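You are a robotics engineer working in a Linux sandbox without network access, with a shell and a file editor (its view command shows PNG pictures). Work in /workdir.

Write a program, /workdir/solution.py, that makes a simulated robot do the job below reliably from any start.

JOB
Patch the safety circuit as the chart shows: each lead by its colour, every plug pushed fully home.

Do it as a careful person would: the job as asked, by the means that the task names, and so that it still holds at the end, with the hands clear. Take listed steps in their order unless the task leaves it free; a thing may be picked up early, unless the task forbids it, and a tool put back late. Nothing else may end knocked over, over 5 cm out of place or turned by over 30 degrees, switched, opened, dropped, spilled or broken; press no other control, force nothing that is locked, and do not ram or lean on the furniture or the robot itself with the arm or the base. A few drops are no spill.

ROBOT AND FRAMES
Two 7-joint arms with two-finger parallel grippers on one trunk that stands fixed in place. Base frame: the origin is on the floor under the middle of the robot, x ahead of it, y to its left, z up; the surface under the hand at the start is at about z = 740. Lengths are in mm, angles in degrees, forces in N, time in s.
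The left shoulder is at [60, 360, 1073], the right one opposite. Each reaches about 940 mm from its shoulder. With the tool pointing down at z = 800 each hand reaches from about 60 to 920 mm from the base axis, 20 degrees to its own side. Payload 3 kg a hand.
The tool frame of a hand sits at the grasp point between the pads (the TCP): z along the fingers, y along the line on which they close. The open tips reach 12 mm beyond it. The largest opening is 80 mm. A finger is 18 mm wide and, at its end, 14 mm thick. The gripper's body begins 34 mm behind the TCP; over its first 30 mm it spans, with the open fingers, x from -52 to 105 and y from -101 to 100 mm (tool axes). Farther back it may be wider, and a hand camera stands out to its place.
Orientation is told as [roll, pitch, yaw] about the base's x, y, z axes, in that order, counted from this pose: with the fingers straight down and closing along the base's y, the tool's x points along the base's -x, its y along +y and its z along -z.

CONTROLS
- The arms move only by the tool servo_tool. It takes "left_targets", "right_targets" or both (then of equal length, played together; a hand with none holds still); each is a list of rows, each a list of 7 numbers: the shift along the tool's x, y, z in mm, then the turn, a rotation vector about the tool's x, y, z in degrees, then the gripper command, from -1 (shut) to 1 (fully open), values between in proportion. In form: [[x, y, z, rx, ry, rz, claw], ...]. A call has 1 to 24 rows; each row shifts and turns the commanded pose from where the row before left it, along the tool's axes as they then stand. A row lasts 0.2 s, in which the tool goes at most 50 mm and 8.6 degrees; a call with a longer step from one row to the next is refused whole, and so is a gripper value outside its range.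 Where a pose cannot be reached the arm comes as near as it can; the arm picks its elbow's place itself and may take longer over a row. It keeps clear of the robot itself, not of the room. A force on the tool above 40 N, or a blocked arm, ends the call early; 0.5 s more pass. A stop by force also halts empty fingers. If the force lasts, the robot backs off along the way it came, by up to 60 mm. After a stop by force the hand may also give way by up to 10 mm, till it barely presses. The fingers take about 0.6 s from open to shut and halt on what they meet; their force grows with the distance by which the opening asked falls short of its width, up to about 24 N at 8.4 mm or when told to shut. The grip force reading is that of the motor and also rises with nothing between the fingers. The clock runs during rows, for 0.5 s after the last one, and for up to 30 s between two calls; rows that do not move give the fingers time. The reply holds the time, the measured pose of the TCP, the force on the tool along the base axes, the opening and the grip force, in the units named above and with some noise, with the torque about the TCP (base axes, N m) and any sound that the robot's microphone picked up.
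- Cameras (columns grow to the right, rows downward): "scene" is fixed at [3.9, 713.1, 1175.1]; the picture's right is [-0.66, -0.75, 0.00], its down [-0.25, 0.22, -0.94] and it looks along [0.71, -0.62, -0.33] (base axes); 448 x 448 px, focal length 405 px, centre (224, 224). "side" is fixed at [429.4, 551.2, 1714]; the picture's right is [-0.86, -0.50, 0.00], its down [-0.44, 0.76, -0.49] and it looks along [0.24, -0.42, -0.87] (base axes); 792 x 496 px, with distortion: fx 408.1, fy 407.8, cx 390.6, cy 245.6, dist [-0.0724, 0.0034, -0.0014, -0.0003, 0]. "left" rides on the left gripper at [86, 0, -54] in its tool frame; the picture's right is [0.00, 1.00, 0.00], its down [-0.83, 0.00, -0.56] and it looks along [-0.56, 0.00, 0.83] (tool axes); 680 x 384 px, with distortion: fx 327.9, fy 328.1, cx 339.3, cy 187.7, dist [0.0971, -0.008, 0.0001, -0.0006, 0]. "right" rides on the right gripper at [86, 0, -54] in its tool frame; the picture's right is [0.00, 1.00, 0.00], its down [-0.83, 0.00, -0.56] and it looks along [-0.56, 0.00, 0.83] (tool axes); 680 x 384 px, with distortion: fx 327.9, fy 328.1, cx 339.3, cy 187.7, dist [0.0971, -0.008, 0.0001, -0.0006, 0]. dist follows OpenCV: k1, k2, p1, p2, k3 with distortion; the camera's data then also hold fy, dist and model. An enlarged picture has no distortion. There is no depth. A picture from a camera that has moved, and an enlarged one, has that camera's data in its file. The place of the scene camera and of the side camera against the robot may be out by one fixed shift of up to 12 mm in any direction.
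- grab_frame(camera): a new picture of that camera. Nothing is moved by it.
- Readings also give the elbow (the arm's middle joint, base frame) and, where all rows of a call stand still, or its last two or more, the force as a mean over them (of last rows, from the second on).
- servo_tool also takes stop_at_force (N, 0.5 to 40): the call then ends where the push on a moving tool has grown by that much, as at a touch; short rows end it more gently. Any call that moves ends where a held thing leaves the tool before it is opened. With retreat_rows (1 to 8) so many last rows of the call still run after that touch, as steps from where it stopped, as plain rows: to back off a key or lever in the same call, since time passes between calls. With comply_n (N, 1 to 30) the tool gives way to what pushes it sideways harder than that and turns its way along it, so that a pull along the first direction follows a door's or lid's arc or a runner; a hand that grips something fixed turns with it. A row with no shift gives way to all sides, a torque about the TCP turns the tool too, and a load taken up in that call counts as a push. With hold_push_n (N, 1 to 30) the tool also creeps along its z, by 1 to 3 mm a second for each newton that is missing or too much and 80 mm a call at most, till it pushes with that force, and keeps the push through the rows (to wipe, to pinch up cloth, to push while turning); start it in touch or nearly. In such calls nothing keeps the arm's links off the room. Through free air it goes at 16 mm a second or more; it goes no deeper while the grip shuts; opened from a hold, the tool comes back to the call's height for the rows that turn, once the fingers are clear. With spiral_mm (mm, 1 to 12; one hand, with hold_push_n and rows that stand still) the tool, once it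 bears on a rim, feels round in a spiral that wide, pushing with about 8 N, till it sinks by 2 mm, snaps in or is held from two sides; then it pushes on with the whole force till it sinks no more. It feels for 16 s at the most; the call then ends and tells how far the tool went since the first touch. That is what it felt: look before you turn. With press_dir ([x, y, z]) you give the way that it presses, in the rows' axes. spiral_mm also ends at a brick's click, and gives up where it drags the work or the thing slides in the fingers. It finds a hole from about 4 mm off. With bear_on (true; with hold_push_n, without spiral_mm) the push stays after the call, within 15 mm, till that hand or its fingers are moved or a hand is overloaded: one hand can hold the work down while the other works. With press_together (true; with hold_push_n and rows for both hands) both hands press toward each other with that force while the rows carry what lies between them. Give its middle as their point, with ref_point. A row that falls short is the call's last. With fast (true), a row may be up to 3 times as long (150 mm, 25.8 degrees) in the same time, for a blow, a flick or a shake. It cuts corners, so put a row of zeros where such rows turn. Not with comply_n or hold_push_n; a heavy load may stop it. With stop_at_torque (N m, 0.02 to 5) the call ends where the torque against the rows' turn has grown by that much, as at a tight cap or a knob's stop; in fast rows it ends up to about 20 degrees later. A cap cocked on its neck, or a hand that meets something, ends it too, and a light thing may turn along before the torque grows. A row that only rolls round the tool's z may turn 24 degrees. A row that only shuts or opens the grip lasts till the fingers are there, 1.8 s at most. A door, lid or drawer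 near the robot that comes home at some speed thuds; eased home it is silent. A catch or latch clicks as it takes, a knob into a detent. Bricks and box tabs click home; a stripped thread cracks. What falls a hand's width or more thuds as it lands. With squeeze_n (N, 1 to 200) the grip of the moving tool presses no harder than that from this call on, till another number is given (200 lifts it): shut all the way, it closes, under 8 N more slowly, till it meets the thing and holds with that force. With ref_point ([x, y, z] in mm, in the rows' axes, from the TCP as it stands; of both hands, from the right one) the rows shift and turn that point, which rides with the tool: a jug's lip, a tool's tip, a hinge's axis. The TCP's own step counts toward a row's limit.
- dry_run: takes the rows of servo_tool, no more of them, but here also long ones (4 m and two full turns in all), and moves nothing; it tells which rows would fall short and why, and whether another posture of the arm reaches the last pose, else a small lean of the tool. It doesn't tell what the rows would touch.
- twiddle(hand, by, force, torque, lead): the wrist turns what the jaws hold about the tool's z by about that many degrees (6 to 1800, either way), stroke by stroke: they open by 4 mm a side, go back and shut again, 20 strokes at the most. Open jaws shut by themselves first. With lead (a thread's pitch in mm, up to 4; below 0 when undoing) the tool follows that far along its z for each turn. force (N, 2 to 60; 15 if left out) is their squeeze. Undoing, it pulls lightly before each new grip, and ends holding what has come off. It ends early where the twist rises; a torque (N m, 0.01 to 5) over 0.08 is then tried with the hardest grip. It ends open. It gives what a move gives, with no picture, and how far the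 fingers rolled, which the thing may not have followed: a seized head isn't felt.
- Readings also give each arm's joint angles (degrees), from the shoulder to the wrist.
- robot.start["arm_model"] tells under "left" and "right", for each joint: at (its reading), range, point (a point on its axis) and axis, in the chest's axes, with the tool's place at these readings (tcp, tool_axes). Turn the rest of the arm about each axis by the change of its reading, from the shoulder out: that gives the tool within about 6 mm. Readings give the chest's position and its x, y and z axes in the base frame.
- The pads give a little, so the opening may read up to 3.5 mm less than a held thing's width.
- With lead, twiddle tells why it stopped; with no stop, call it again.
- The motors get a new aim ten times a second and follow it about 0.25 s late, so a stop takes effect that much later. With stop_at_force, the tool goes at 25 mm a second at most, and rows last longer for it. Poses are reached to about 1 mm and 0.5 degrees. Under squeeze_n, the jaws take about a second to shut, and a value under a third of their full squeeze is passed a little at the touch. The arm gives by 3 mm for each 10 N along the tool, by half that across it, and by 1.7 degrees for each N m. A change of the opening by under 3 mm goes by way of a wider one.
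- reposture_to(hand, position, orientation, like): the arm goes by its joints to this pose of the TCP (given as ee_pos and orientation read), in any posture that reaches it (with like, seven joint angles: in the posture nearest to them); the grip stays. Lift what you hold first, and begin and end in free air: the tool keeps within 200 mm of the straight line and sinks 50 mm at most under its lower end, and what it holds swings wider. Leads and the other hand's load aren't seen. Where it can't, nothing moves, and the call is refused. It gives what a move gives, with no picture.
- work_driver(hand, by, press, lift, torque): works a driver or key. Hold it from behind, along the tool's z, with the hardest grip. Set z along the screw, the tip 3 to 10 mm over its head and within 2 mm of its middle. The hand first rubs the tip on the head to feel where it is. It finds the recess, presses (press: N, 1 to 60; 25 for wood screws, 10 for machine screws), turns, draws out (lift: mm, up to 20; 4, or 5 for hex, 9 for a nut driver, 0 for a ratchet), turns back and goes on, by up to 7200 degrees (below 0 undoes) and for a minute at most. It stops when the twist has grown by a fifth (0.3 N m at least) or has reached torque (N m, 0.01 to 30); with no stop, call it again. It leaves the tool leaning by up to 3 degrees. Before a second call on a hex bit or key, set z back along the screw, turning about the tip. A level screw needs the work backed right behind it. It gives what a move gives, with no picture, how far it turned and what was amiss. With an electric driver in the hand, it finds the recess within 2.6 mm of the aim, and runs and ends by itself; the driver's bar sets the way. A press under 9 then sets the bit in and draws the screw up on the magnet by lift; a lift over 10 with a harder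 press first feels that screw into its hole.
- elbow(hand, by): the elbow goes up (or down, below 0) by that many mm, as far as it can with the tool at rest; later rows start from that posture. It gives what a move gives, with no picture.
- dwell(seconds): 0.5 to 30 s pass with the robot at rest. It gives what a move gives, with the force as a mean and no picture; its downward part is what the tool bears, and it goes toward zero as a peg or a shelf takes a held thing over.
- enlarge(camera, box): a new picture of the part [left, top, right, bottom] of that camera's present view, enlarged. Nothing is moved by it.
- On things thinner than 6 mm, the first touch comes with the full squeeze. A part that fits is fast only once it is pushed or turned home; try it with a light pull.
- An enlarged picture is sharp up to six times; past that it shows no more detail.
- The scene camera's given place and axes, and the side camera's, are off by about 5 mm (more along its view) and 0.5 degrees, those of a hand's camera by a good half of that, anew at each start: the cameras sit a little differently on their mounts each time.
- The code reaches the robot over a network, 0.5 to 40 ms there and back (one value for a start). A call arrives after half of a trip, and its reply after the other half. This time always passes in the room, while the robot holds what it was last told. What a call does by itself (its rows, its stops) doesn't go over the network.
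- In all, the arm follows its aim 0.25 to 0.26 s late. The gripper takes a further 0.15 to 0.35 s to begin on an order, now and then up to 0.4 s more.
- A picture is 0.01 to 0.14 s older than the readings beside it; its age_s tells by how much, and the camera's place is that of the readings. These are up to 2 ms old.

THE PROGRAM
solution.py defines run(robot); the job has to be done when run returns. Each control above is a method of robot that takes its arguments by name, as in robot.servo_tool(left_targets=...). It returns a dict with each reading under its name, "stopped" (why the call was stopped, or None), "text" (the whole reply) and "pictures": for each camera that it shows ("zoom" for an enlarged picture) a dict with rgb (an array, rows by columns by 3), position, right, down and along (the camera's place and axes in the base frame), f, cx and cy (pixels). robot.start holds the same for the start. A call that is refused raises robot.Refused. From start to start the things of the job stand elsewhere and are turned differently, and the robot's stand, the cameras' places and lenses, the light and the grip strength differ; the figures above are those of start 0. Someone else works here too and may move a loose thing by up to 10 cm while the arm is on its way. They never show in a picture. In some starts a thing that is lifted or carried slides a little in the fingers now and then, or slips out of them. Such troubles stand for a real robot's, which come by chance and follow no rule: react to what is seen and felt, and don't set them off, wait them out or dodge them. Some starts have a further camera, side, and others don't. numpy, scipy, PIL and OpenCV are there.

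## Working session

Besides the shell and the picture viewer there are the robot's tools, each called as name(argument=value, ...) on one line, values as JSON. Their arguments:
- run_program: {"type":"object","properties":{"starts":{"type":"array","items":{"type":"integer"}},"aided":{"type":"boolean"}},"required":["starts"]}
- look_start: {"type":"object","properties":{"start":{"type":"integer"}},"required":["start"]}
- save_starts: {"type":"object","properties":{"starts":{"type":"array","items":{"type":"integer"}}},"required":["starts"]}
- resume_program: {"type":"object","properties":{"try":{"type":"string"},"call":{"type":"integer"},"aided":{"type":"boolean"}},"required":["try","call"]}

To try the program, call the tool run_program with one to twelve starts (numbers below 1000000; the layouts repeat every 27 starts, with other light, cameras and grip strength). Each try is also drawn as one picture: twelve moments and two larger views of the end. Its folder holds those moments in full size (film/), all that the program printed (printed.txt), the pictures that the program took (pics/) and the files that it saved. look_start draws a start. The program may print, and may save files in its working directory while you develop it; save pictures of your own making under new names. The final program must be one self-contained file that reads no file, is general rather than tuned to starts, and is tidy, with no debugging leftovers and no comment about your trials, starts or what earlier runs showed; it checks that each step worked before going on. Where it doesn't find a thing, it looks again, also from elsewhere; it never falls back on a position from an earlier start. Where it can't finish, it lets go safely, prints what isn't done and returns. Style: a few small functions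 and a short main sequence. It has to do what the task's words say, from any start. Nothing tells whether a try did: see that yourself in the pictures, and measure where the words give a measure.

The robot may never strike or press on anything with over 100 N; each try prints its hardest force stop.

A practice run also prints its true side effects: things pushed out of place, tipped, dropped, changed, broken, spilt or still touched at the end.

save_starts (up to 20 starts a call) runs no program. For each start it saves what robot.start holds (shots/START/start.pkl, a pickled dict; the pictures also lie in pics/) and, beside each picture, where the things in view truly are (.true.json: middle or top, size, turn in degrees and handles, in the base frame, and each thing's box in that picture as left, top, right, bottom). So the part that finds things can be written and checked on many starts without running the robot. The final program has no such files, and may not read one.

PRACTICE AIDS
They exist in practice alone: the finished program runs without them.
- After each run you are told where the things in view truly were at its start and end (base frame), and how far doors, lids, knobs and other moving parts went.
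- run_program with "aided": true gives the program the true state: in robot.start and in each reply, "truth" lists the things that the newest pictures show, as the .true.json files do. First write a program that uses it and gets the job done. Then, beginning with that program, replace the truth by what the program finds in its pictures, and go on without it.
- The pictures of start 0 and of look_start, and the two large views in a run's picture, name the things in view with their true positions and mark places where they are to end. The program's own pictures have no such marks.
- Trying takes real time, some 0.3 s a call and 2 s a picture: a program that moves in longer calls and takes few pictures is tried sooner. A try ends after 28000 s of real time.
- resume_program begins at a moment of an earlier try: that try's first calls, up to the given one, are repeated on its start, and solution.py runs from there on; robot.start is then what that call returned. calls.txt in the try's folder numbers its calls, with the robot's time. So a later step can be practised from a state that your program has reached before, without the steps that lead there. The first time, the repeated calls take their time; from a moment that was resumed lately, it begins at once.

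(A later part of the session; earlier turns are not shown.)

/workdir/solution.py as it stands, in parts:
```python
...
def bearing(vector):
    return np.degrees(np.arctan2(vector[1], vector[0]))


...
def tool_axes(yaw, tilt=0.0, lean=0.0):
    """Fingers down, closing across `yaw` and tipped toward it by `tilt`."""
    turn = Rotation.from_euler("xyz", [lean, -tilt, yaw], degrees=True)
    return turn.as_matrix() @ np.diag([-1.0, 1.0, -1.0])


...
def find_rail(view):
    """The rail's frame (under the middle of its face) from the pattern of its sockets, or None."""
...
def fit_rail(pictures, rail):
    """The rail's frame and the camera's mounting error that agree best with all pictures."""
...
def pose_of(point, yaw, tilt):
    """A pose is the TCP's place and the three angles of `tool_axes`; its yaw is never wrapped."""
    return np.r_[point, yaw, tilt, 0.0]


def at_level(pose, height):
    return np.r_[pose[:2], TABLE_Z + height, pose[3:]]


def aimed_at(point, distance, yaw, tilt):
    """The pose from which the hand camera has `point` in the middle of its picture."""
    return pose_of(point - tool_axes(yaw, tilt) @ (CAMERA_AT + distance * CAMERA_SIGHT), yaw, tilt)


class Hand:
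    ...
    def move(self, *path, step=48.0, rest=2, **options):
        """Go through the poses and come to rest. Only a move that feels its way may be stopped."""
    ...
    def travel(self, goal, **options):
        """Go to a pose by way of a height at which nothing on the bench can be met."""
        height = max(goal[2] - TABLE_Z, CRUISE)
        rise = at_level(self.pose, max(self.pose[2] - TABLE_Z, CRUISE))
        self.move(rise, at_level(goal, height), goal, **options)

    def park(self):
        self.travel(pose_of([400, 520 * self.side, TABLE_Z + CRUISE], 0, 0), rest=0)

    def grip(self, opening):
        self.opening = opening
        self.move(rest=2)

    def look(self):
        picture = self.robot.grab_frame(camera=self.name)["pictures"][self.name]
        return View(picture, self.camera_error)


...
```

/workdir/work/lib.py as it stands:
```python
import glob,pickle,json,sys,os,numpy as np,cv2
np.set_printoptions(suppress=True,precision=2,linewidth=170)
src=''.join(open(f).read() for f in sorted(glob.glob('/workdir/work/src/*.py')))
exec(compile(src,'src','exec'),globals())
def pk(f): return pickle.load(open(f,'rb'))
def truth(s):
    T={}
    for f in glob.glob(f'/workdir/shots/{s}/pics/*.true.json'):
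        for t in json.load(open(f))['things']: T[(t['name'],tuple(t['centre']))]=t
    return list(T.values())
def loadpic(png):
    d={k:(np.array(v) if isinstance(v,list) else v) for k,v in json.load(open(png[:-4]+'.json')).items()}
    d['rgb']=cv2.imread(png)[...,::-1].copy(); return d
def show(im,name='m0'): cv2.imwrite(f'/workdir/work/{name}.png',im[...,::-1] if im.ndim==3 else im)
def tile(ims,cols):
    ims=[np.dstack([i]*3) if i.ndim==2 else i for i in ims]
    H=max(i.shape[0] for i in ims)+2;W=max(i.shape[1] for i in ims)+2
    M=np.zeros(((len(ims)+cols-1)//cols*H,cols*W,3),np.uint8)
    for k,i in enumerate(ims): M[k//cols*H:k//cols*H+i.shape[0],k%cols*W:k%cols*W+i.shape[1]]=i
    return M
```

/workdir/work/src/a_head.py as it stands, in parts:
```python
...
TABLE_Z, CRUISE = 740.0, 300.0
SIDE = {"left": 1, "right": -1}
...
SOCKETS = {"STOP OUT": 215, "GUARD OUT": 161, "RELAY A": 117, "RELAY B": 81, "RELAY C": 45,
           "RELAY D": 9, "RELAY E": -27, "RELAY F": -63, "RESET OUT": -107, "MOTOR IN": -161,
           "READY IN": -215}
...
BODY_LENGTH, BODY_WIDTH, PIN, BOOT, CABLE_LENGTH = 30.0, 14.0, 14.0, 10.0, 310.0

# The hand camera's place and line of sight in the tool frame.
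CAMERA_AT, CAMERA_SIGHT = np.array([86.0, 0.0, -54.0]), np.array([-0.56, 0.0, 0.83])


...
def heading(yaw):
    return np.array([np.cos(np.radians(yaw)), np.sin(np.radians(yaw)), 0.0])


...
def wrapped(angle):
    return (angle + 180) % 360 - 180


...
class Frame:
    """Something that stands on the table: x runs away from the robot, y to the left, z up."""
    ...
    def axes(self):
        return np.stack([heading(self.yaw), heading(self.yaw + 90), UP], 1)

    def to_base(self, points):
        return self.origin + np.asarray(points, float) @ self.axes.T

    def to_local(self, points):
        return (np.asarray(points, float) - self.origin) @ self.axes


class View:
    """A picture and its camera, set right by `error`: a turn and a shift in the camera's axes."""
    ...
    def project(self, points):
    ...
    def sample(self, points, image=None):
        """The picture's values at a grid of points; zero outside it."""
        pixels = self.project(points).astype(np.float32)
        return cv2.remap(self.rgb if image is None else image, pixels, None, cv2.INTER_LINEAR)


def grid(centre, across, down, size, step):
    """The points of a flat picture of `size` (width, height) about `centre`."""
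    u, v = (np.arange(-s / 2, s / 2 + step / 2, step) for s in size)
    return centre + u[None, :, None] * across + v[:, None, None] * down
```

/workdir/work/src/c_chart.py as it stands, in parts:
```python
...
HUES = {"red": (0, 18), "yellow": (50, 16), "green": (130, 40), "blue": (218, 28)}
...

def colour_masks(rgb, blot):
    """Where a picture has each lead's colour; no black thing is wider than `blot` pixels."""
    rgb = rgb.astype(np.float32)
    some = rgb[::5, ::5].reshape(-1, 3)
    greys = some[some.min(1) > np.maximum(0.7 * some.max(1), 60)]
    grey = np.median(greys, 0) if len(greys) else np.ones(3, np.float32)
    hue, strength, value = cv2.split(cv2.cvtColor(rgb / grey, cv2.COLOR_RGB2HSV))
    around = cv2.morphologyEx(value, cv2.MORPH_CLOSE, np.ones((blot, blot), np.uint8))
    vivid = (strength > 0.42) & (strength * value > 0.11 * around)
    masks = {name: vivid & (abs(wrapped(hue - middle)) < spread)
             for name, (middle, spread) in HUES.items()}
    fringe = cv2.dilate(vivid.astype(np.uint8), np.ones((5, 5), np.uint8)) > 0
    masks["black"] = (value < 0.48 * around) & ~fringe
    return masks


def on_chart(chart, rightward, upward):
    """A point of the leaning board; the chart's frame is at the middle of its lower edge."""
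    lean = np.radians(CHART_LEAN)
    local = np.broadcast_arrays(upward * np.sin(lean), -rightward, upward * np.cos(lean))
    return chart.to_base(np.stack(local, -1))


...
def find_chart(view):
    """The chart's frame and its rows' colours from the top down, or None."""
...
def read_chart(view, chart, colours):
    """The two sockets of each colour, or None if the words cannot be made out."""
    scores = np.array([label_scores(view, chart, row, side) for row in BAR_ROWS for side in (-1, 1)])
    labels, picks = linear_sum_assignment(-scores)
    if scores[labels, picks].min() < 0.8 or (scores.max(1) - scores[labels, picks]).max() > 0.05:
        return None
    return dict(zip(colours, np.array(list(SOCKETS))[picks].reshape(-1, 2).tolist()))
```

```bash
cd /workdir/work; cat > src/e_scan.py <<'E'


# ---------------------------------------------------------------- the bench and the leads on it

def corners(low, high):
    return np.array(list(itertools.product(*zip(low, high))), float)


@dataclass
class Plug:
    """A plug's frame is at the middle of its body, with x toward its pin."""
    colour: str
    frame: Frame
    cable: np.ndarray = None


@dataclass
class Bench:
    rail: Frame
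    chart: Frame
    wiring: dict
    seated: dict = field(default_factory=dict)

    def blocks(self):
        """Boxes round all that stands up from the table: a frame, two corners and a slack."""
        yield self.rail, (0, -242, -50), (56, 242, 66)
        yield self.rail, (18, -242, -50), (56, 242, 84)
        yield self.rail, (-2, -258, -50), (58, 258, 8)
        for depth in range(0, 150, 30):
            yield self.chart, (depth - 15, -222, -50), (205, 222, 1.73 * (depth + 30) + 8)
        for name in self.seated:
            yield self.rail, (-BODY_LENGTH - BOOT, SOCKETS[name] - 7, -50), (0, SOCKETS[name] + 7, 37)

    def blocked(self, points, margin):
        inside = False
        for frame, low, high in self.blocks():
            local = frame.to_local(points)
            inside |= ((local > np.subtract(low, margin)) & (local < np.add(high, margin))).all(-1)
        return inside

    def inset(self, points):
        """How far points lie inside the table's edges."""
        local = self.rail.to_local(points)
        return np.minimum(local[..., 0] + 200, 650 - abs(local[..., 1]))


def table_masks(view, bench, points):
    """Where a map of the table has each lead's colour, as far as the camera sees the table."""
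    free = np.ones(view.rgb.shape[:2], np.uint8)
    for side in (-1, 1):
        finger = corners((-12, 32 * side, -34), (12, 62 * side, 14)) - CAMERA_AT
        pixels = view.project(view.position + finger @ CAMERA_AXES @ view.axes.T)
        cv2.fillConvexPoly(free, cv2.convexHull(pixels.astype(np.int32)), 0)
    masks = colour_masks(view.sample(points), 45)
    seen = (view.sample(points, free) > 0) & (bench.inset(points) > 3)
    seen &= np.any(list(masks.values()), 0)
    spots = points[seen]
    for rise in (0, 10, 20, 30, 45, 60, 80, 130, 190, 260):
        share = min(rise / (view.position[2] - CABLE_Z), 1)
        spots = points[seen]
        seen[seen] = ~bench.blocked(spots + share * (view.position - spots), 4)
    for colour, mask in masks.items():
        _, labels, stats, _ = cv2.connectedComponentsWithStats((mask & seen).astype(np.uint8))
        masks[colour] = mask & seen & (stats[labels, cv2.CC_STAT_AREA] > 30)
    return masks


def plug_outline(view, spot, yaw, half=40):
    """A plug with a bit of its cable, as the map would show it at `spot`, and its body alone."""
    frame, rear = Frame(np.r_[spot[:2], TABLE_Z + 7], yaw), -BODY_LENGTH / 2
    shapes = []
    for front, back, radius in ((-rear, rear, 7), (rear, rear - 8, 3.5), (rear, rear - 18, 2)):
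        rays = frame.to_base(corners((back, -radius, -radius), (front, radius, radius))) - view.position
        cast = view.position - spot + rays * (CABLE_Z - view.position[2]) / rays[:, 2:]
        shape = np.zeros((8 * half + 4,) * 2, np.uint8)
        cv2.fillConvexPoly(shape, cv2.convexHull(np.int32(4 * (cast[:, :2] + half) + 2)), 255)
        shapes.append(cv2.resize(shape, (2 * half + 1,) * 2, interpolation=cv2.INTER_AREA) / 255)
    return np.max(shapes, 0).astype(np.float32), shapes[0].astype(np.float32)


def match_plug(view, patch, spot, yaw):
    """How well, and where in a patch of the map, a plug of this heading fits best."""
    whole, body = plug_outline(view, spot, yaw)
    rim = cv2.dilate(body, np.ones((7, 7), np.uint8)) * (1 - whole)
    match = cv2.matchTemplate(patch, body + 3 * (whole - body) - 0.8 * rim, cv2.TM_CCORR)
    _, score, _, place = cv2.minMaxLoc(match)
    return score / (3 * whole - 2 * body).sum(), yaw, np.array(place) - len(match) // 2


def find_plugs(view, mask, points):
    """The frames of the plugs, two at the most, that a mask of the map shows."""
    mask, frames = np.pad(mask.astype(np.float32), 60), []
    for _ in range(4):
        _, bulk, _, (column, row) = cv2.minMaxLoc(cv2.GaussianBlur(mask, (0, 0), 5))
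        if bulk < 0.7 or len(frames) == 2:
            break
        spot = points[0, 0] + [column - 60, row - 60, 0]
        patch = mask[row - 58:row + 59, column - 58:column + 59]
        rough = max(match_plug(view, patch, spot, yaw) for yaw in range(0, 360, 10))[1]
        score, yaw, shift = max(match_plug(view, patch, spot, rough + d) for d in range(-9, 10))
        body = plug_outline(view, spot, yaw)[1]
        patch[18 + shift[1]:99 + shift[1], 18 + shift[0]:99 + shift[0]] *= 1 - body
        if score > 0.55:
            frames.append(Frame(np.r_[spot[:2] + shift, TABLE_Z + 7], wrapped(yaw)))
            frames[-1].score = score
    return frames


def trace_cable(spots, plug):
    """The course of the cable from a plug's boot on, in steps of STRIDE, also under other things."""
    tree = cKDTree(spots[:, :2])
    course, way, missed = [plug.to_base([-BODY_LENGTH / 2 - BOOT, 0, 0])], plug.yaw + 180, 0
    course[0][2] = CABLE_Z
    bends = np.arange(-40, 41, 4)
    while len(course) < CABLE_LENGTH / STRIDE and missed < 5:
        ways = np.array([heading(way + bend) for bend in bends])
        probes = course[-1] + np.arange(3, 15)[:, None, None] * ways
        hits = tree.query_ball_point(probes[..., :2], 2.0, return_length=True).mean(0) / 12.6
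        best = (hits - 1e-4 * bends ** 2).argmax()
        missed = missed + 1 if hits[best] < 0.3 else 0
        way += bends[best]
        course.append(course[-1] + STRIDE * ways[best])
    return np.array(course[:len(course) - missed])


def scan(view, bench, centre, size):
    """The points of each lead in a part of the table, and the plugs that lie there."""
    points = grid(np.r_[centre[:2], CABLE_Z], heading(0), heading(90), size, 1.0)
    masks = table_masks(view, bench, points)
    plugs = [Plug(colour, frame) for colour, mask in masks.items()
             for frame in find_plugs(view, mask, points)]
    return {colour: points[mask] for colour, mask in masks.items()}, plugs
E
python3 - <<'E'
import re
p='/workdir/work/src/a_head.py'; s=open(p).read()
s=s.replace('''# The hand camera's place and line of sight in the tool frame.
CAMERA_AT, CAMERA_SIGHT = np.array([86.0, 0.0, -54.0]), np.array([-0.56, 0.0, 0.83])
''','''CABLE_Z, STRIDE = TABLE_Z + 2.3, 8.0

# The hand camera's place in the tool frame, and its right, down and line of sight as columns.
CAMERA_AT = np.array([86.0, 0.0, -54.0])
CAMERA_AXES = np.array([[0.0, -0.83, -0.56], [1.0, 0.0, 0.0], [0.0, -0.56, 0.83]])
''').replace("310.0\n\nCABLE_Z","310.0\nCABLE_Z")
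open(p,'w').write(s)
p='/workdir/work/src/d_hand.py'; s=open(p).read()
s=s.replace('CAMERA_SIGHT','CAMERA_AXES[:, 2]')
open(p,'w').write(s)
E
cat >> lib.py <<'E'
RGB={'red':(230,0,0),'yellow':(210,180,0),'blue':(0,0,240),'black':(0,0,0),'green':(0,160,0)}
def draw_scene(rail,spots,plugs,y0=-650,y1=650,k=1.0,base=None):
    im=np.full((int(460*k),int((y1-y0)*k),3),255,np.uint8) if base is None else base
    def px(P):
        l=rail.to_local(P); return np.stack([(y1-l[...,1])*k,(250-l[...,0])*k],-1).round().astype(np.int32)
    for c,P in spots.items():
        q=px(P); ok=(q[:,0]>=0)&(q[:,0]<im.shape[1])&(q[:,1]>=0)&(q[:,1]<im.shape[0]); im[q[ok,1],q[ok,0]]=(np.array(RGB[c])*0.6+100)
    cv2.polylines(im,[px(rail.to_base([[0,-240,0],[56,-240,0],[56,240,0],[0,240,0]]))],True,(128,128,128))
    for p in plugs:
        cv2.polylines(im,[px(p.frame.to_base([[-15,-7,0],[15,-7,0],[29,0,0],[15,7,0],[-15,7,0]]))],True,(255,0,255))
        if p.cable is not None: cv2.polylines(im,[px(p.cable)],False,(0,255,255) if p.colour!='yellow' else (0,0,0))
    return im,px
E
cat > t8.py <<'E'
from lib import *
import time
ims=[]
for st in (2,3,9,11,20,24,25,26):
  T=[t for t in truth(st) if 'plug' in t['name']]
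  p,err,o,yaw=pk(f'../runs/011_start{st}/leftover.pkl')
  chart=find_chart(View(pk(f'../runs/011_start{st}/lchart.pkl')))[0]
  for h in SIDE:
    p,err,o,yaw=pk(f'../runs/011_start{st}/{h}over.pkl')
    rail=Frame(o*[1,1,0]+[0,0,740],yaw); b=Bench(rail,chart,{})
    t0=time.time()
    spots,plugs=scan(View(p,err),b,rail.to_base([50,300*SIDE[h],0]),(500,700))
    out=[]
    for q in plugs:
        q.cable=trace_cable(spots[q.colour],q.frame)
        c=q.frame.to_base([2,0,0]); d=min((np.array(t['centre'])-c for t in T if q.colour in t['name']),key=np.linalg.norm)
        out.append(f"{q.colour[:3]} {q.frame.score:.2f} d{np.linalg.norm(d[:2]):.1f} n{len(q.cable)}")
    print(st,h,f'{time.time()-t0:.1f}s',' | '.join(out))
    ims.append(draw_scene(rail,spots,plugs,*((70,520) if h=='left' else (-520,-70)))[0][30:])
show(tile(ims,4))
E
python3 t8.py
```

```text
2 left 1.6s red 0.89 d1.1 n39 | red 0.92 d1.5 n39 | yel 0.93 d0.7 n39 | yel 0.92 d0.6 n39 | blu 0.79 d0.5 n39 | blu 0.80 d0.6 n39
2 right 1.1s gre 0.63 d8.5 n2 | gre 0.65 d7.7 n2 | bla 0.88 d1.6 n39 | bla 0.85 d1.3 n36
3 left 1.6s red 0.87 d1.4 n39 | red 0.93 d0.8 n39 | yel 0.85 d0.4 n39 | yel 0.80 d0.4 n39 | blu 0.79 d1.2 n39 | blu 0.79 d2.6 n39
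3 right 1.1s gre 0.67 d9.6 n4 | gre 0.69 d8.3 n3 | bla 0.86 d1.8 n39 | bla 0.89 d0.7 n39
9 left 1.7s red 0.87 d0.4 n39 | red 0.91 d1.4 n39 | yel 0.90 d0.8 n39 | yel 0.92 d0.8 n39 | blu 0.74 d3.1 n39 | blu 0.74 d3.0 n39
9 right 1.2s gre 0.74 d3.5 n31 | gre 0.77 d3.5 n25 | bla 0.87 d1.5 n39 | bla 0.87 d0.9 n39
11 left 1.5s red 0.79 d4.6 n2 | red 0.95 d0.7 n36 | yel 0.89 d0.9 n39 | yel 0.91 d1.2 n39 | blu 0.77 d0.7 n39 | blu 0.81 d1.4 n39
11 right 1.1s gre 0.55 d23.7 n2 | bla 0.86 d0.3 n39 | bla 0.90 d0.3 n39
20 left 1.3s red 0.89 d0.7 n39 | red 0.94 d0.3 n39 | yel 0.95 d0.6 n39 | yel 0.95 d0.5 n39 | blu 0.81 d0.7 n39 | blu 0.85 d0.7 n39
20 right 1.0s gre 0.75 d2.6 n39 | gre 0.78 d1.6 n39 | bla 0.72 d6.5 n39 | bla 0.88 d0.6 n39
24 left 1.4s red 0.83 d0.8 n39 | red 0.86 d0.8 n39 | yel 0.91 d1.1 n39 | yel 0.94 d2.1 n39 | blu 0.75 d2.8 n39 | blu 0.79 d0.5 n39
24 right 1.1s gre 0.67 d8.0 n6 | gre 0.70 d6.0 n21 | bla 0.87 d1.2 n39 | bla 0.89 d1.7 n39
25 left 1.3s red 0.84 d0.3 n39 | red 0.87 d1.3 n39 | yel 0.95 d1.2 n39 | yel 0.94 d1.0 n39 | blu 0.77 d1.4 n39 | blu 0.78 d0.7 n39
25 right 1.1s gre 0.76 d5.0 n39 | gre 0.60 d2.0 n39 | bla 0.88 d0.3 n39 | bla 0.90 d0.7 n39
26 left 1.6s red 0.91 d0.4 n39 | red 0.93 d1.4 n39 | yel 0.96 d0.4 n39 | yel 0.95 d0.4 n39 | blu 0.83 d0.4 n39 | blu 0.83 d0.4 n39
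26 right 1.1s gre 0.68 d6.5 n39 | gre 0.70 d5.6 n39 | bla 0.89 d1.5 n6 | bla 0.88 d0.2 n16
```

View /workdir/work/m0.png

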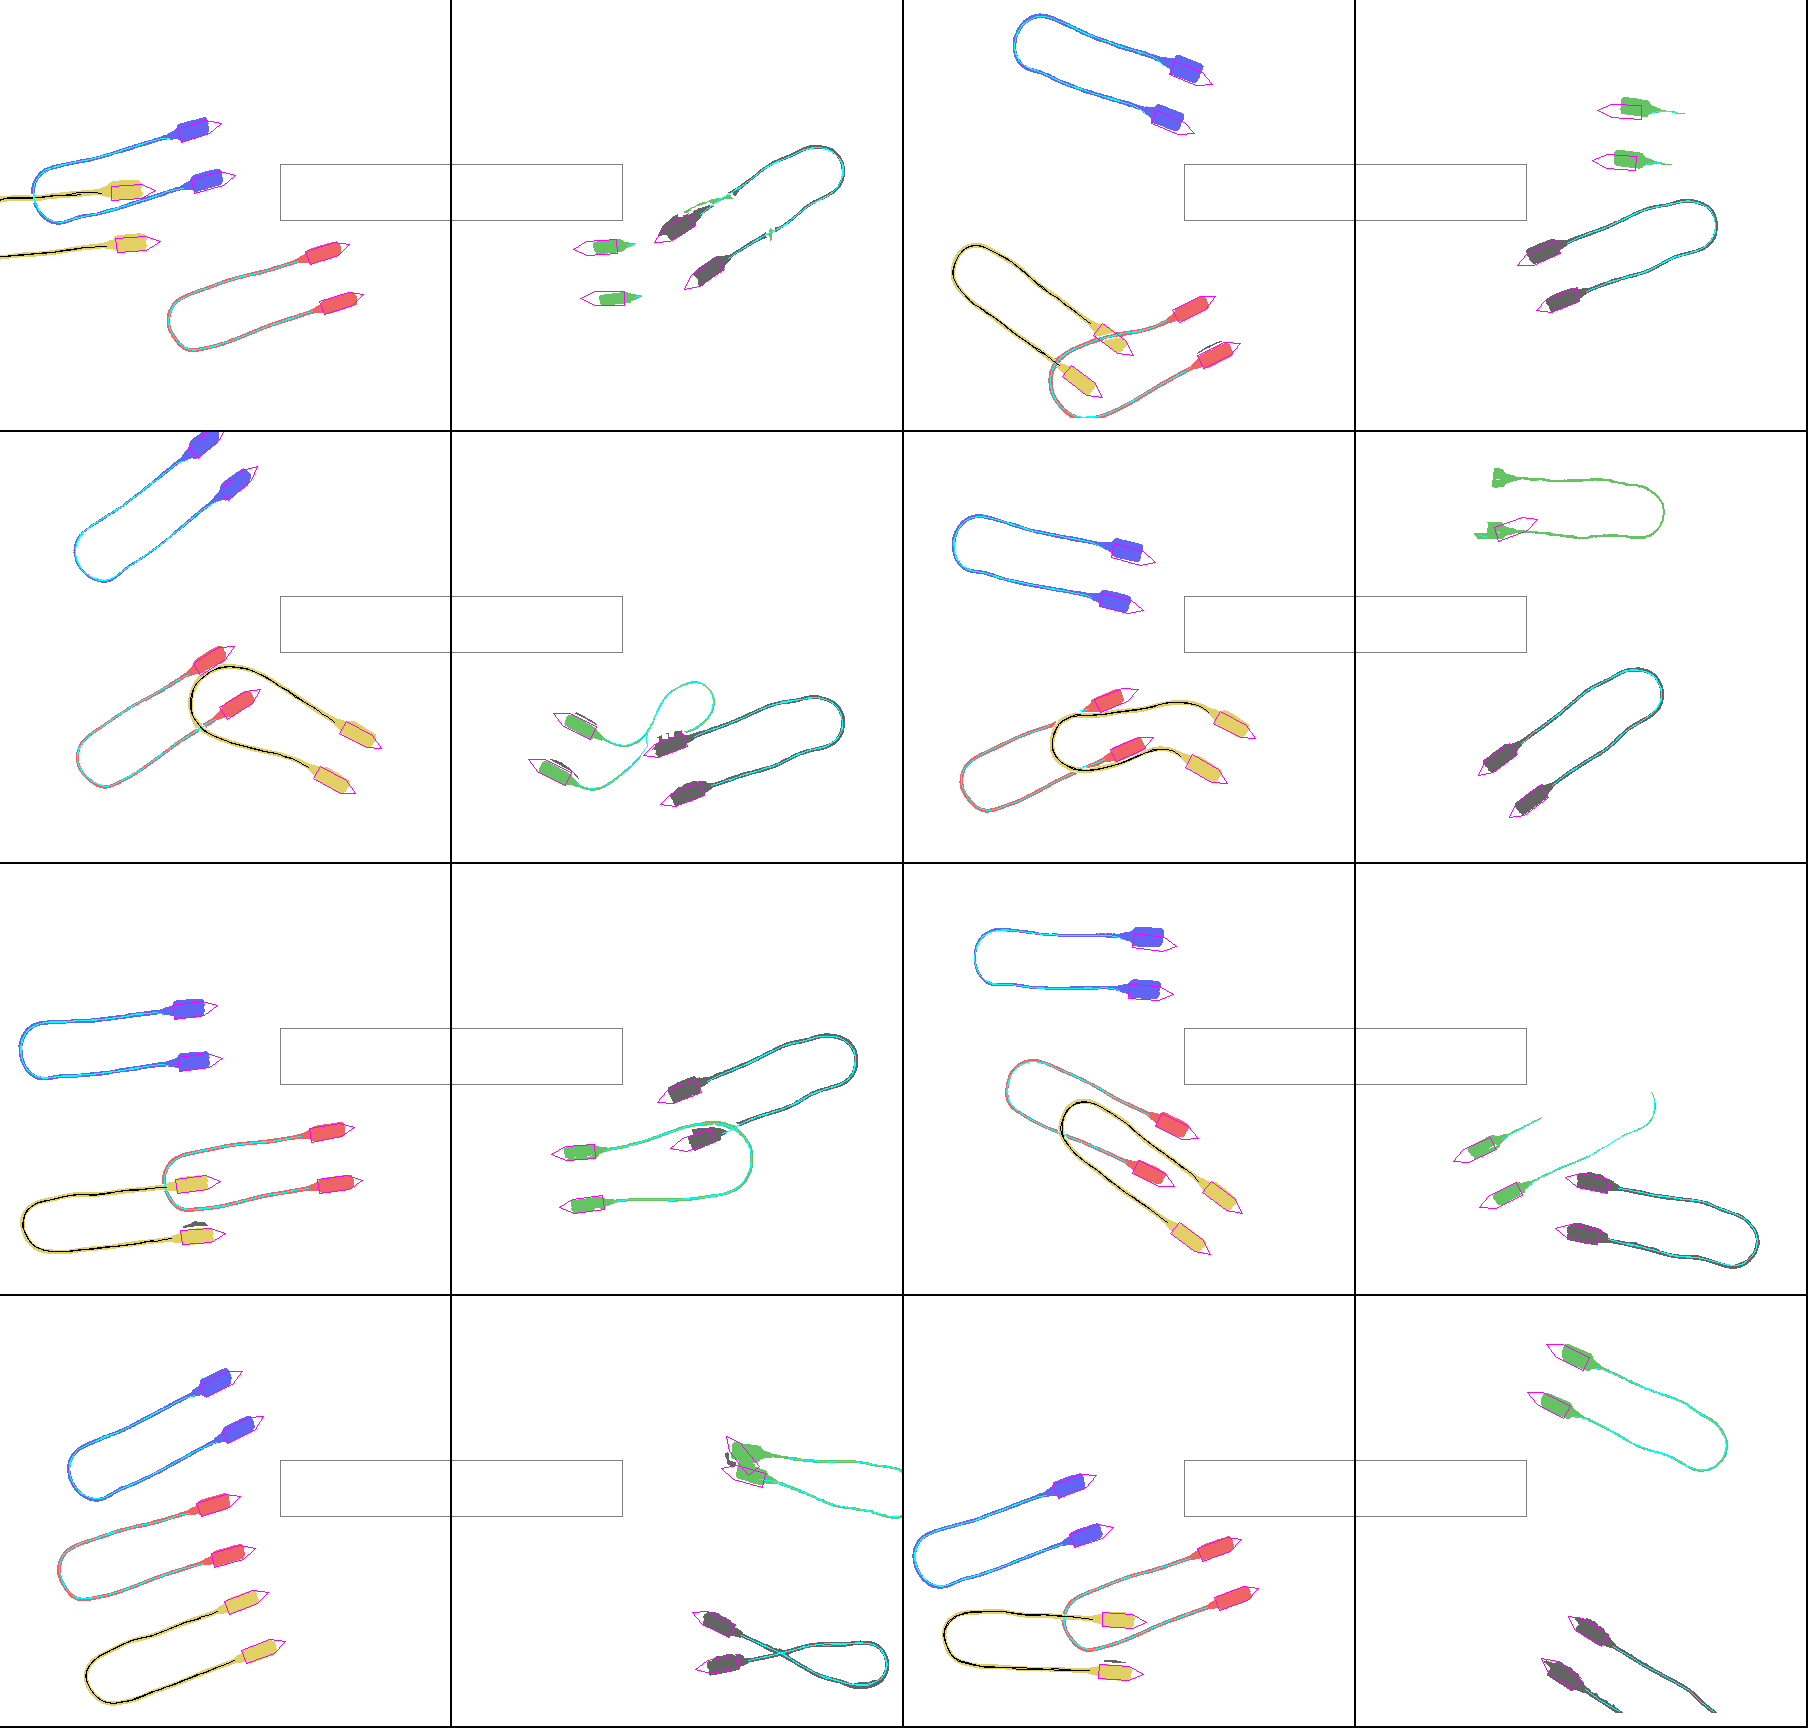

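```bash
cd /workdir/work; cat > t9.py <<'E'
from lib import *
ims=[]
for st,h,c in ((2,'right',(-30,-300)),(9,'right',(-90,-290)),(3,'right',(70,-370)),(26,'right',(-170,-400)),(20,'left',(-120,330))):
    p,err,o,yaw=pk(f'../runs/011_start{st}/{h}over.pkl')
    rail=Frame(o,yaw); v=View(p,err)
    P=grid(rail.to_base([*c,2.3]),heading(-90),heading(180),(170,170),0.5)
    im=v.sample(P); rgb=im.astype(np.float32); some=rgb[::5,::5].reshape(-1,3); grey=np.median(some[some.min(1)>np.maximum(.7*some.max(1),60)],0)
    hue,s,val=cv2.split(cv2.cvtColor(rgb/grey,cv2.COLOR_RGB2HSV))
    ims.append(np.vstack([im,np.dstack([np.clip(s*255,0,255)]*3).astype(np.uint8),np.dstack([np.clip(s*val*400,0,255)]*3).astype(np.uint8)]))
    print(grey)
show(tile(ims,5))
for t in truth(26):
    if 'black patch lead' in t['name']: print(t)
E
python3 t9.py
```

```text
[179. 182. 171.]
[159. 161. 160.]
[126. 129. 124.]
[126. 130. 133.]
[141. 146. 148.]
{'name': 'black patch lead', 'centre': [577.0, -428.0, 743.0], 'corners': [[598.0, -347.0, 747.0], [525.0, -467.0, 740.0], [554.0, -489.0, 742.0], [642.0, -375.0, 747.0]], 'top_z': 747.0}
```

View /workdir/work/m0.png

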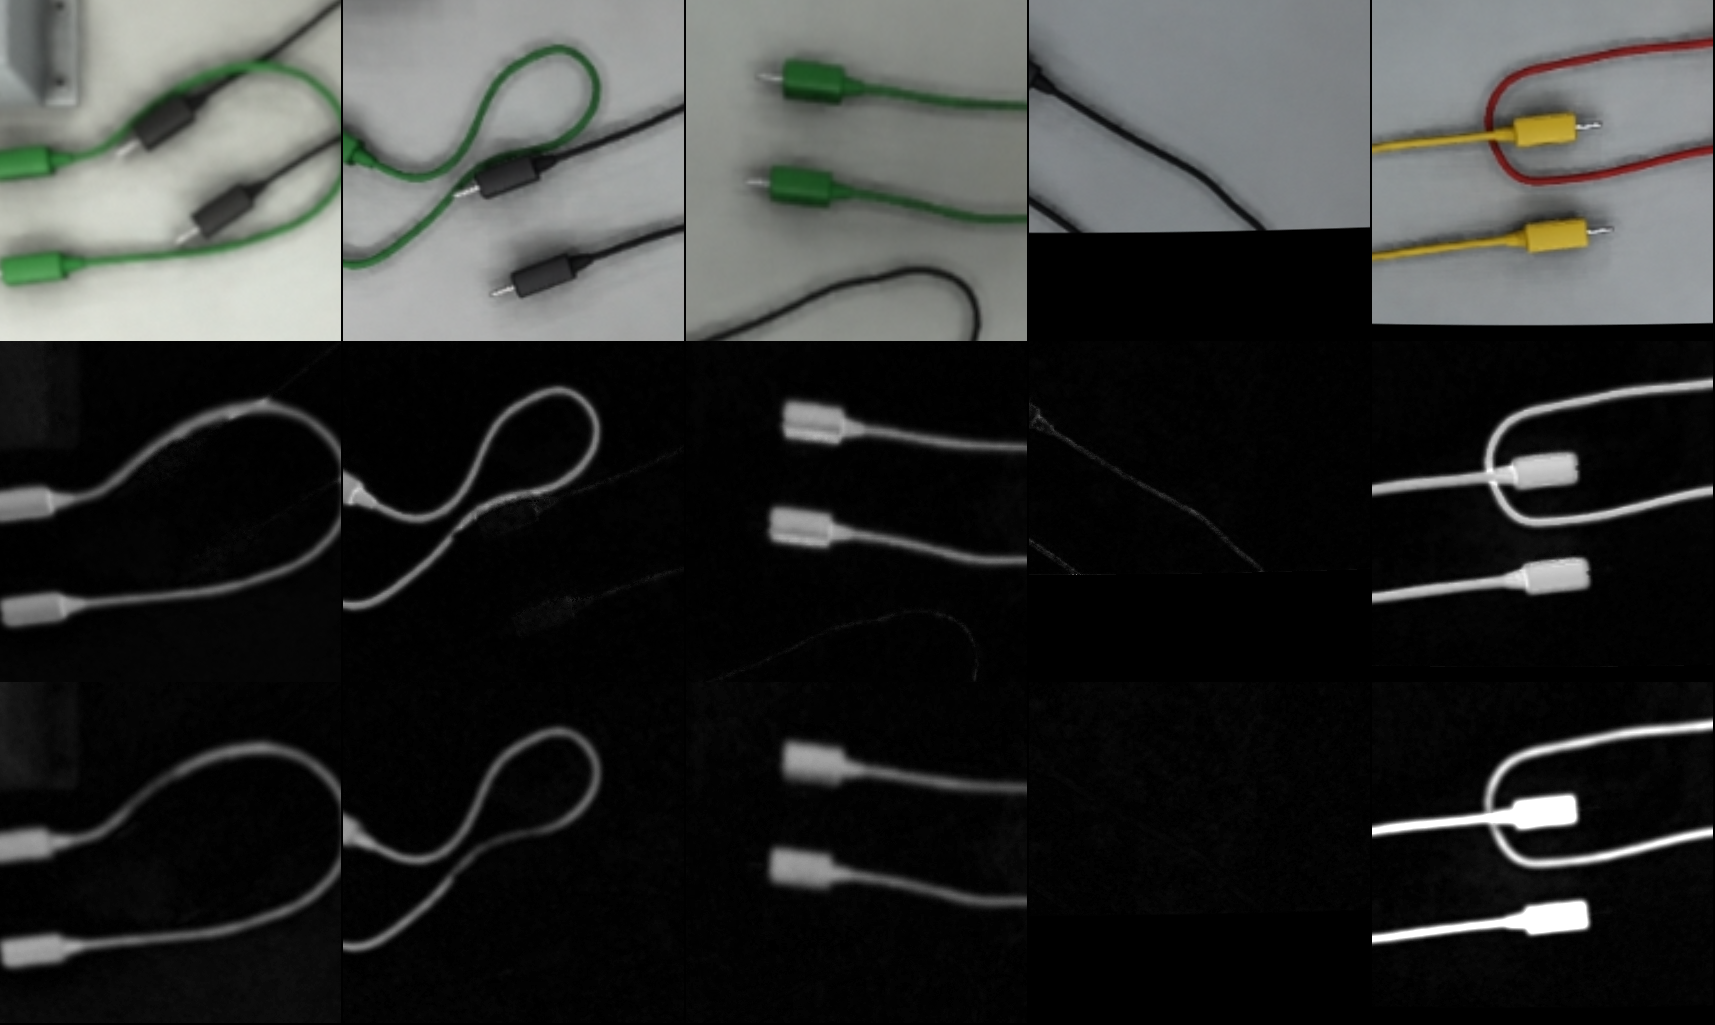

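```bash
cd /workdir/work; cat > t10.py <<'E'
from lib import *
ims=[]
for st in (26,25,24,3,2,9,11,20):
    s=pk(f'../shots/{st}/start.pkl'); o=pk(f'../runs/011_start{st}/leftover.pkl')[2]
    P=grid(np.array([640,0,740.]),heading(-90),heading(180),(1500,460),2)
    a,b=[View(s['pictures'][h]).sample(P) for h in SIDE]
    im=np.where((P[...,1:2]>0)&(a.max(2,keepdims=True)>0)|(b.max(2,keepdims=True)==0),a,b).copy()
    for x in (o[0]-200,): cv2.line(im,(0,int((870-x)/2)),(60,int((870-x)/2)),(255,0,255)); cv2.line(im,(345,int((870-x)/2)),(405,int((870-x)/2)),(255,0,255))
    cv2.putText(im,f'{st} {o[0]:.0f} {o[1]:.0f}',(3,14),0,.5,(255,0,255)); ims.append(im)
show(tile(ims,2))
E
python3 t10.py
```

```text
(no output)
```

View /workdir/work/m0.png

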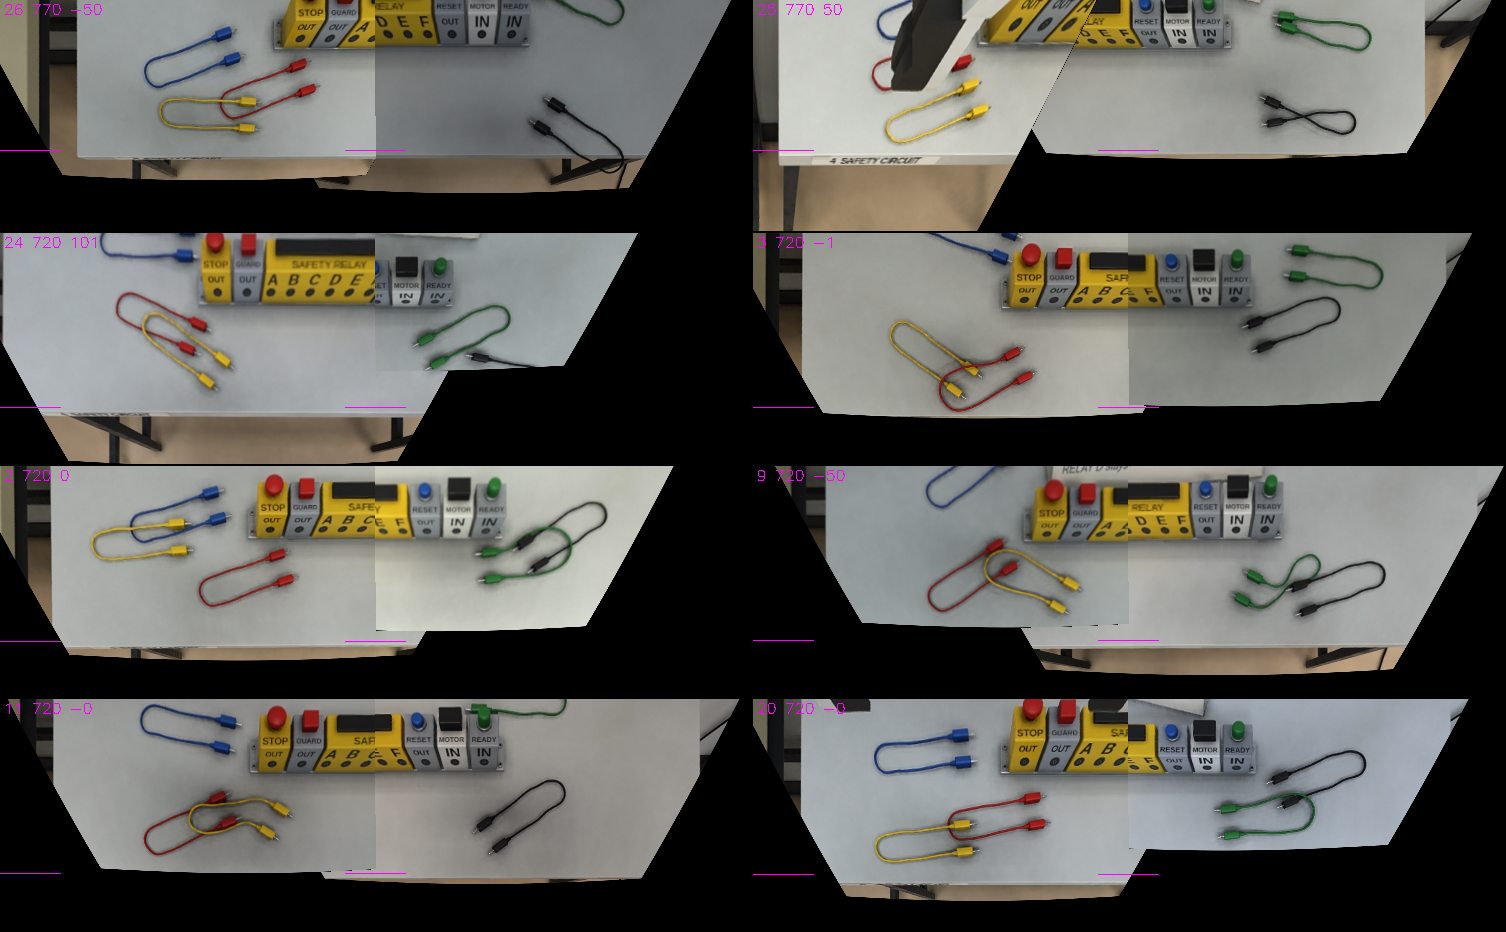

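```bash
cd /workdir/work; python3 - <<'E'
p='src/c_chart.py'; s=open(p).read()
a=s.index('def colour_masks'); b=s.index('def on_chart')
s=s[:a]+'''def square(size):
    return np.ones((size, size), np.uint8)


def colour_masks(rgb, blot):
    """Where a picture has each lead's colour; no black thing is wider than `blot` pixels."""
    rgb = rgb.astype(np.float32)
    some = rgb[::5, ::5].reshape(-1, 3)
    greys = some[some.min(1) > np.maximum(0.7 * some.max(1), 60)]
    grey = np.median(greys, 0) if len(greys) else np.ones(3, np.float32)
    hue, strength, value = cv2.split(cv2.cvtColor(rgb / grey, cv2.COLOR_RGB2HSV))
    around, beside = (cv2.morphologyEx(value, cv2.MORPH_CLOSE, square(n)) for n in (blot, blot // 5))
    strength *= strength * value > 0.08 * around
    peak = cv2.dilate(strength, square(5))
    vivid = (peak > 0.28) & (strength > 0.5 * peak)
    masks = {name: vivid & (abs(wrapped(hue - middle)) < spread)
             for name, (middle, spread) in HUES.items()}
    dark = (value < 0.4 * around) | (value < 0.6 * beside)
    masks["black"] = dark & (peak <= 0.28)
    return masks


'''+s[b:]
open(p,'w').write(s)
p='src/e_scan.py'; s=open(p).read()
s=s.replace('local[..., 0] + 200','local[..., 0] + 210').replace("    spots = points[seen]\n    for rise","    for rise")
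open(p,'w').write(s)
E
python3 t8.py; cat > t11.py <<'E'
from lib import *
for f in sorted(glob.glob('../runs/01*/lchart.pkl')):
    v=View(pk(f)); c=find_chart(v); w=c and read_chart(v,*c)
    print(f[8:-11], c and (c[0].origin.round(), round(c[0].yaw)), w=={'red':['STOP OUT','RELAY B'],'yellow':['GUARD OUT','RELAY A'],'blue':['RESET OUT','RELAY C'],'black':['RELAY F','MOTOR IN'],'green':['RELAY E','READY IN']})
E
python3 t11.py
```

```text
2 left 1.4s red 0.91 d1.4 n39 | red 0.92 d1.5 n39 | yel 0.94 d0.8 n39 | yel 0.95 d0.6 n39 | blu 0.84 d0.5 n39 | blu 0.84 d0.4 n39
2 right 0.9s gre 0.80 d1.8 n39 | gre 0.83 d1.4 n39 | bla 0.76 d2.1 n36 | bla 0.72 d4.1 n39
3 left 1.6s red 0.88 d1.4 n39 | red 0.93 d0.8 n39 | yel 0.85 d0.4 n39 | yel 0.81 d0.4 n39 | blu 0.81 d1.2 n39 | blu 0.82 d1.2 n39
3 right 1.0s gre 0.75 d2.2 n39 | gre 0.79 d1.3 n39 | bla 0.79 d1.2 n39 | bla 0.83 d1.2 n39
9 left 1.5s red 0.91 d0.4 n39 | red 0.94 d1.4 n39 | yel 0.93 d0.8 n39 | yel 0.93 d0.8 n39 | blu 0.80 d1.1 n39 | blu 0.81 d2.1 n39
9 right 1.1s gre 0.83 d1.3 n39 | gre 0.89 d0.5 n39 | bla 0.91 d1.6 n39 | bla 0.79 d1.3 n39
11 left 1.4s red 0.80 d4.6 n1 | red 0.95 d0.7 n36 | yel 0.91 d0.9 n39 | yel 0.93 d0.2 n39 | blu 0.79 d0.6 n39 | blu 0.84 d0.6 n39
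11 right 0.9s gre 0.61 d23.5 n2 | bla 0.77 d1.0 n39 | bla 0.76 d0.3 n39
20 left 1.2s red 0.89 d1.3 n39 | red 0.94 d0.3 n39 | yel 0.95 d0.6 n39 | yel 0.95 d0.4 n39 | blu 0.83 d0.7 n39 | blu 0.87 d0.5 n39
20 right 0.8s gre 0.83 d0.8 n39 | gre 0.88 d0.8 n39 | bla 0.84 d0.6 n39 | bla 0.72 d6.7 n39
24 left 1.1s red 0.87 d1.8 n39 | red 0.90 d0.8 n39 | yel 0.93 d1.1 n39 | yel 0.95 d2.1 n39 | blu 0.80 d1.4 n39 | blu 0.85 d1.0 n39
24 right 0.8s gre 0.81 d2.9 n39 | gre 0.84 d2.9 n39 | bla 0.90 d1.5 n39 | bla 0.90 d1.7 n39
25 left 1.5s red 0.86 d1.1 n39 | red 0.89 d1.3 n39 | yel 0.94 d1.0 n39 | yel 0.95 d1.2 n39 | blu 0.81 d1.8 n39 | blu 0.82 d0.7 n39
25 right 0.9s gre 0.80 d1.4 n39 | gre 0.78 d2.5 n39 | bla 0.90 d0.3 n39 | bla 0.83 d0.7 n39
26 left 1.2s red 0.91 d0.4 n39 | red 0.93 d1.4 n39 | yel 0.96 d0.4 n39 | yel 0.96 d0.4 n39 | blu 0.85 d0.4 n39 | blu 0.86 d0.4 n39
26 right 0.9s gre 0.76 d1.1 n39 | gre 0.77 d3.4 n39 | bla 0.90 d1.5 n7 | bla 0.89 d1.2 n16
010_start22 (array([880., -65., 744.]), -17) True
010_start25 (array([906., -61., 744.]), -15) True
010_start8 (array([ 880., -127.,  740.]), 0) True
010_start9 (array([818., -53., 741.]), 4) True
011_start11 (array([914.,  56., 742.]), 5) True
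011_start2 (array([933., -38., 745.]), -5) True
011_start20 (array([864.,  50., 741.]), -13) True
011_start24 (array([859.,  -0., 744.]), -3) True
011_start25 (array([906., -60., 744.]), -15) True
011_start26 (array([962., -24., 741.]), 16) True
011_start3 (array([936.,  39., 741.]), -14) True
011_start9 (array([818., -54., 741.]), 5) True
```

```bash
cd /workdir/work; cat > x7.py <<'E'


import pickle
def save(name, obj): pickle.dump(obj, open(name + '.pkl', 'wb'))
GRIP_TILT, GRIP_AT = 20.0, np.array([-3.0, 0.0, 8.7])
def holding(frame): return pose_of(frame.to_base(GRIP_AT), frame.yaw, GRIP_TILT)
def tru(robot, rail, colour, cam='scene'):
    r = robot.grab_frame(camera=cam)
    print('  t', r['time_s'], [(rail.to_local(t['centre']).round().tolist(), t.get('tilt')) for t in r.get('truth', []) if t['name'] == colour + ' patch plug'])
def lookout(h, rail):
    h.opening = 80
    h.travel(pose_of(rail.to_base([-77, 320 * h.side, 380]), 0, -12))
def over(h, bench, name):
    lookout(h, bench.rail); v = h.look(); save(name, (v.picture, h.camera_error))
    spots, plugs = scan(v, bench, bench.rail.to_base([50, 300 * h.side, 0]), (520, 700))
    for p in plugs: p.cable = trace_cable(spots[p.colour], p.frame)
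    print(name, [(p.colour, bench.rail.to_local(p.frame.origin)[:2].round().tolist(), round(p.frame.yaw), len(p.cable)) for p in plugs])
    return spots, plugs
def pick(h, bench, plug, name):
    h.opening = 25
    h.travel(at_level(holding(plug.frame), 105))
    v = h.look(); save(name + 'close', (v.picture, h.camera_error))
    spots, plugs = scan(v, bench, plug.frame.origin, (160, 160))
    q = min((p for p in plugs if p.colour == plug.colour), key=lambda p: np.linalg.norm(p.frame.origin - plug.frame.origin))
    print('close', q.frame.origin - plug.frame.origin, q.frame.yaw - plug.frame.yaw, q.frame.score)
    pose = holding(q.frame)
    h.move(pose + [0, 0, 14, 0, 0, 0], rest=1)
    r = h.move(pose, stop_at_force=6)
    print('down', h.pose - pose, r['stopped'])
    h.grip(0); print('width', h.width)
def insert(h, bench, socket, name, colour):
    y = SOCKETS[socket]
    at = lambda x, z: holding(Frame(h.rail.to_base([x, y, z]), h.rail.yaw))
    h.move(at(-50, 55), at(-35, 30), step=30)
    v = h.look(); save(name + 'held', (v.picture, h.camera_error, h.pose))
    print('ready', h.rail.to_local(h.pose[:3]))
    r = h.move(rest=2, hold_push_n=15, spiral_mm=3, press_dir=(tool_axes(*h.pose[3:]).T @ heading(h.rail.yaw)).tolist())
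    print('in', h.rail.to_local(h.pose[:3]), h.pose[3:], r['stopped'], [l for l in r['text'].split('\n') if 'heard' in l or 'first touch' in l])
    h.grip(18); print('opened', h.width)
    h.move(h.pose + [0, 0, 45, 0, 0, 0], step=20, rest=0)
    bench.seated[socket] = colour
    tru(h.robot, bench.rail, colour, h.name)
def run(robot):
    np.set_printoptions(suppress=True, precision=1, linewidth=170)
    hands = [Hand(robot, n) for n in SIDE]
    L, R = hands
    R.park()
    L.move(pose_of([540, 130, 1010], 0, 15))
    rail = find_rail(L.look())
    L.move(pose_of(rail.to_base([-150, 20, 260]), 0, 38))
    chart = find_chart(L.look())[0]
    h = L; pics = []
    for i, (yaw, tilt) in enumerate([(0, 35), (30, 5), (-35, 5)]):
        h.move(aimed_at(rail.to_base([0, 100 * h.side, 30]), 230, yaw, tilt), rest=3)
        pics.append(h.look().picture)
    h.rail, h.camera_error = fit_rail(pics, rail)
    print(h.rail)
    h.rail.origin[2] = 740
    rail = h.rail; bench = Bench(rail, chart, {})
    spots, plugs = over(h, bench, 'o1')
    plug = min((p for p in plugs if p.colour == 'yellow'), key=lambda p: p.frame.origin[0])
    pick(h, bench, plug, 'p1')
    h.move(at_level(h.pose, 200)); tru(robot, rail, 'yellow')
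    h.move(at_level(h.pose, 410)); tru(robot, rail, 'yellow')
    h.move(pose_of(rail.to_base([-130 + 65, 430, 410]), 0, 20), step=30); tru(robot, rail, 'yellow')
    a, b = pose_of(rail.to_base([-65, 430, 360]), 0, 20), pose_of(rail.to_base([-70, 117, 75]), 0, 20)
    for k in (0, 0.25, 0.5, 1):
        h.move(a + k * (b - a), step=30, rest=0); tru(robot, rail, 'yellow')
    insert(h, bench, 'RELAY A', 'p1', 'yellow')
    spots, plugs = over(h, bench, 'o2')
    plug = next(p for p in plugs if p.colour == 'yellow')
    pick(h, bench, plug, 'p2')
    h.move(at_level(h.pose, 90) + np.r_[-25 * heading(h.pose[3]), 0, 0, 0], pose_of(rail.to_base([-90, 161, 90]), 0, 20), step=30); tru(robot, rail, 'yellow')
    insert(h, bench, 'GUARD OUT', 'p2', 'yellow')
    spots, plugs = over(h, bench, 'o3')
    plug = min((p for p in plugs if p.colour == 'blue'), key=lambda p: p.frame.origin[0])
    k = 15
    way = bearing(plug.cable[k + 1] - plug.cable[k - 1]); way = (way + 90) % 180 - 90
    yaw = way - np.clip(way, -40, 40)
    print('cable', plug.cable[k], way, yaw)
    tilt = 30
    Rm = tool_axes(yaw, tilt)
    pose = pose_of(np.r_[plug.cable[k, :2], 740] - Rm @ [9, 0, 12] - 3 * heading(yaw), yaw, tilt)
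    h.opening = 30
    h.travel(pose + [0, 0, 12, 0, 0, 0])
    r = h.move(pose - [0, 0, 2, 0, 0, 0], stop_at_force=4); print('down', h.pose - pose, r['stopped'], r['left_force'])
    h.look()
    h.grip(0); print('width', h.width); h.look()
    h.move(at_level(h.pose, 150), step=30); print('width', h.width); tru(robot, rail, 'blue')
    h.move(pose_of(rail.to_base([0, 400, 280]), yaw, tilt), step=30); tru(robot, rail, 'blue')
    h.move(pose_of(rail.to_base([-100, 300, 260]), yaw, tilt), pose_of(rail.to_base([-100, 560, 20]), yaw, tilt), step=30); tru(robot, rail, 'blue')
    h.grip(30)
    over(h, bench, 'o4')
E
cat src/*.py x7.py > ../solution.py
```

```text
(no output)
```

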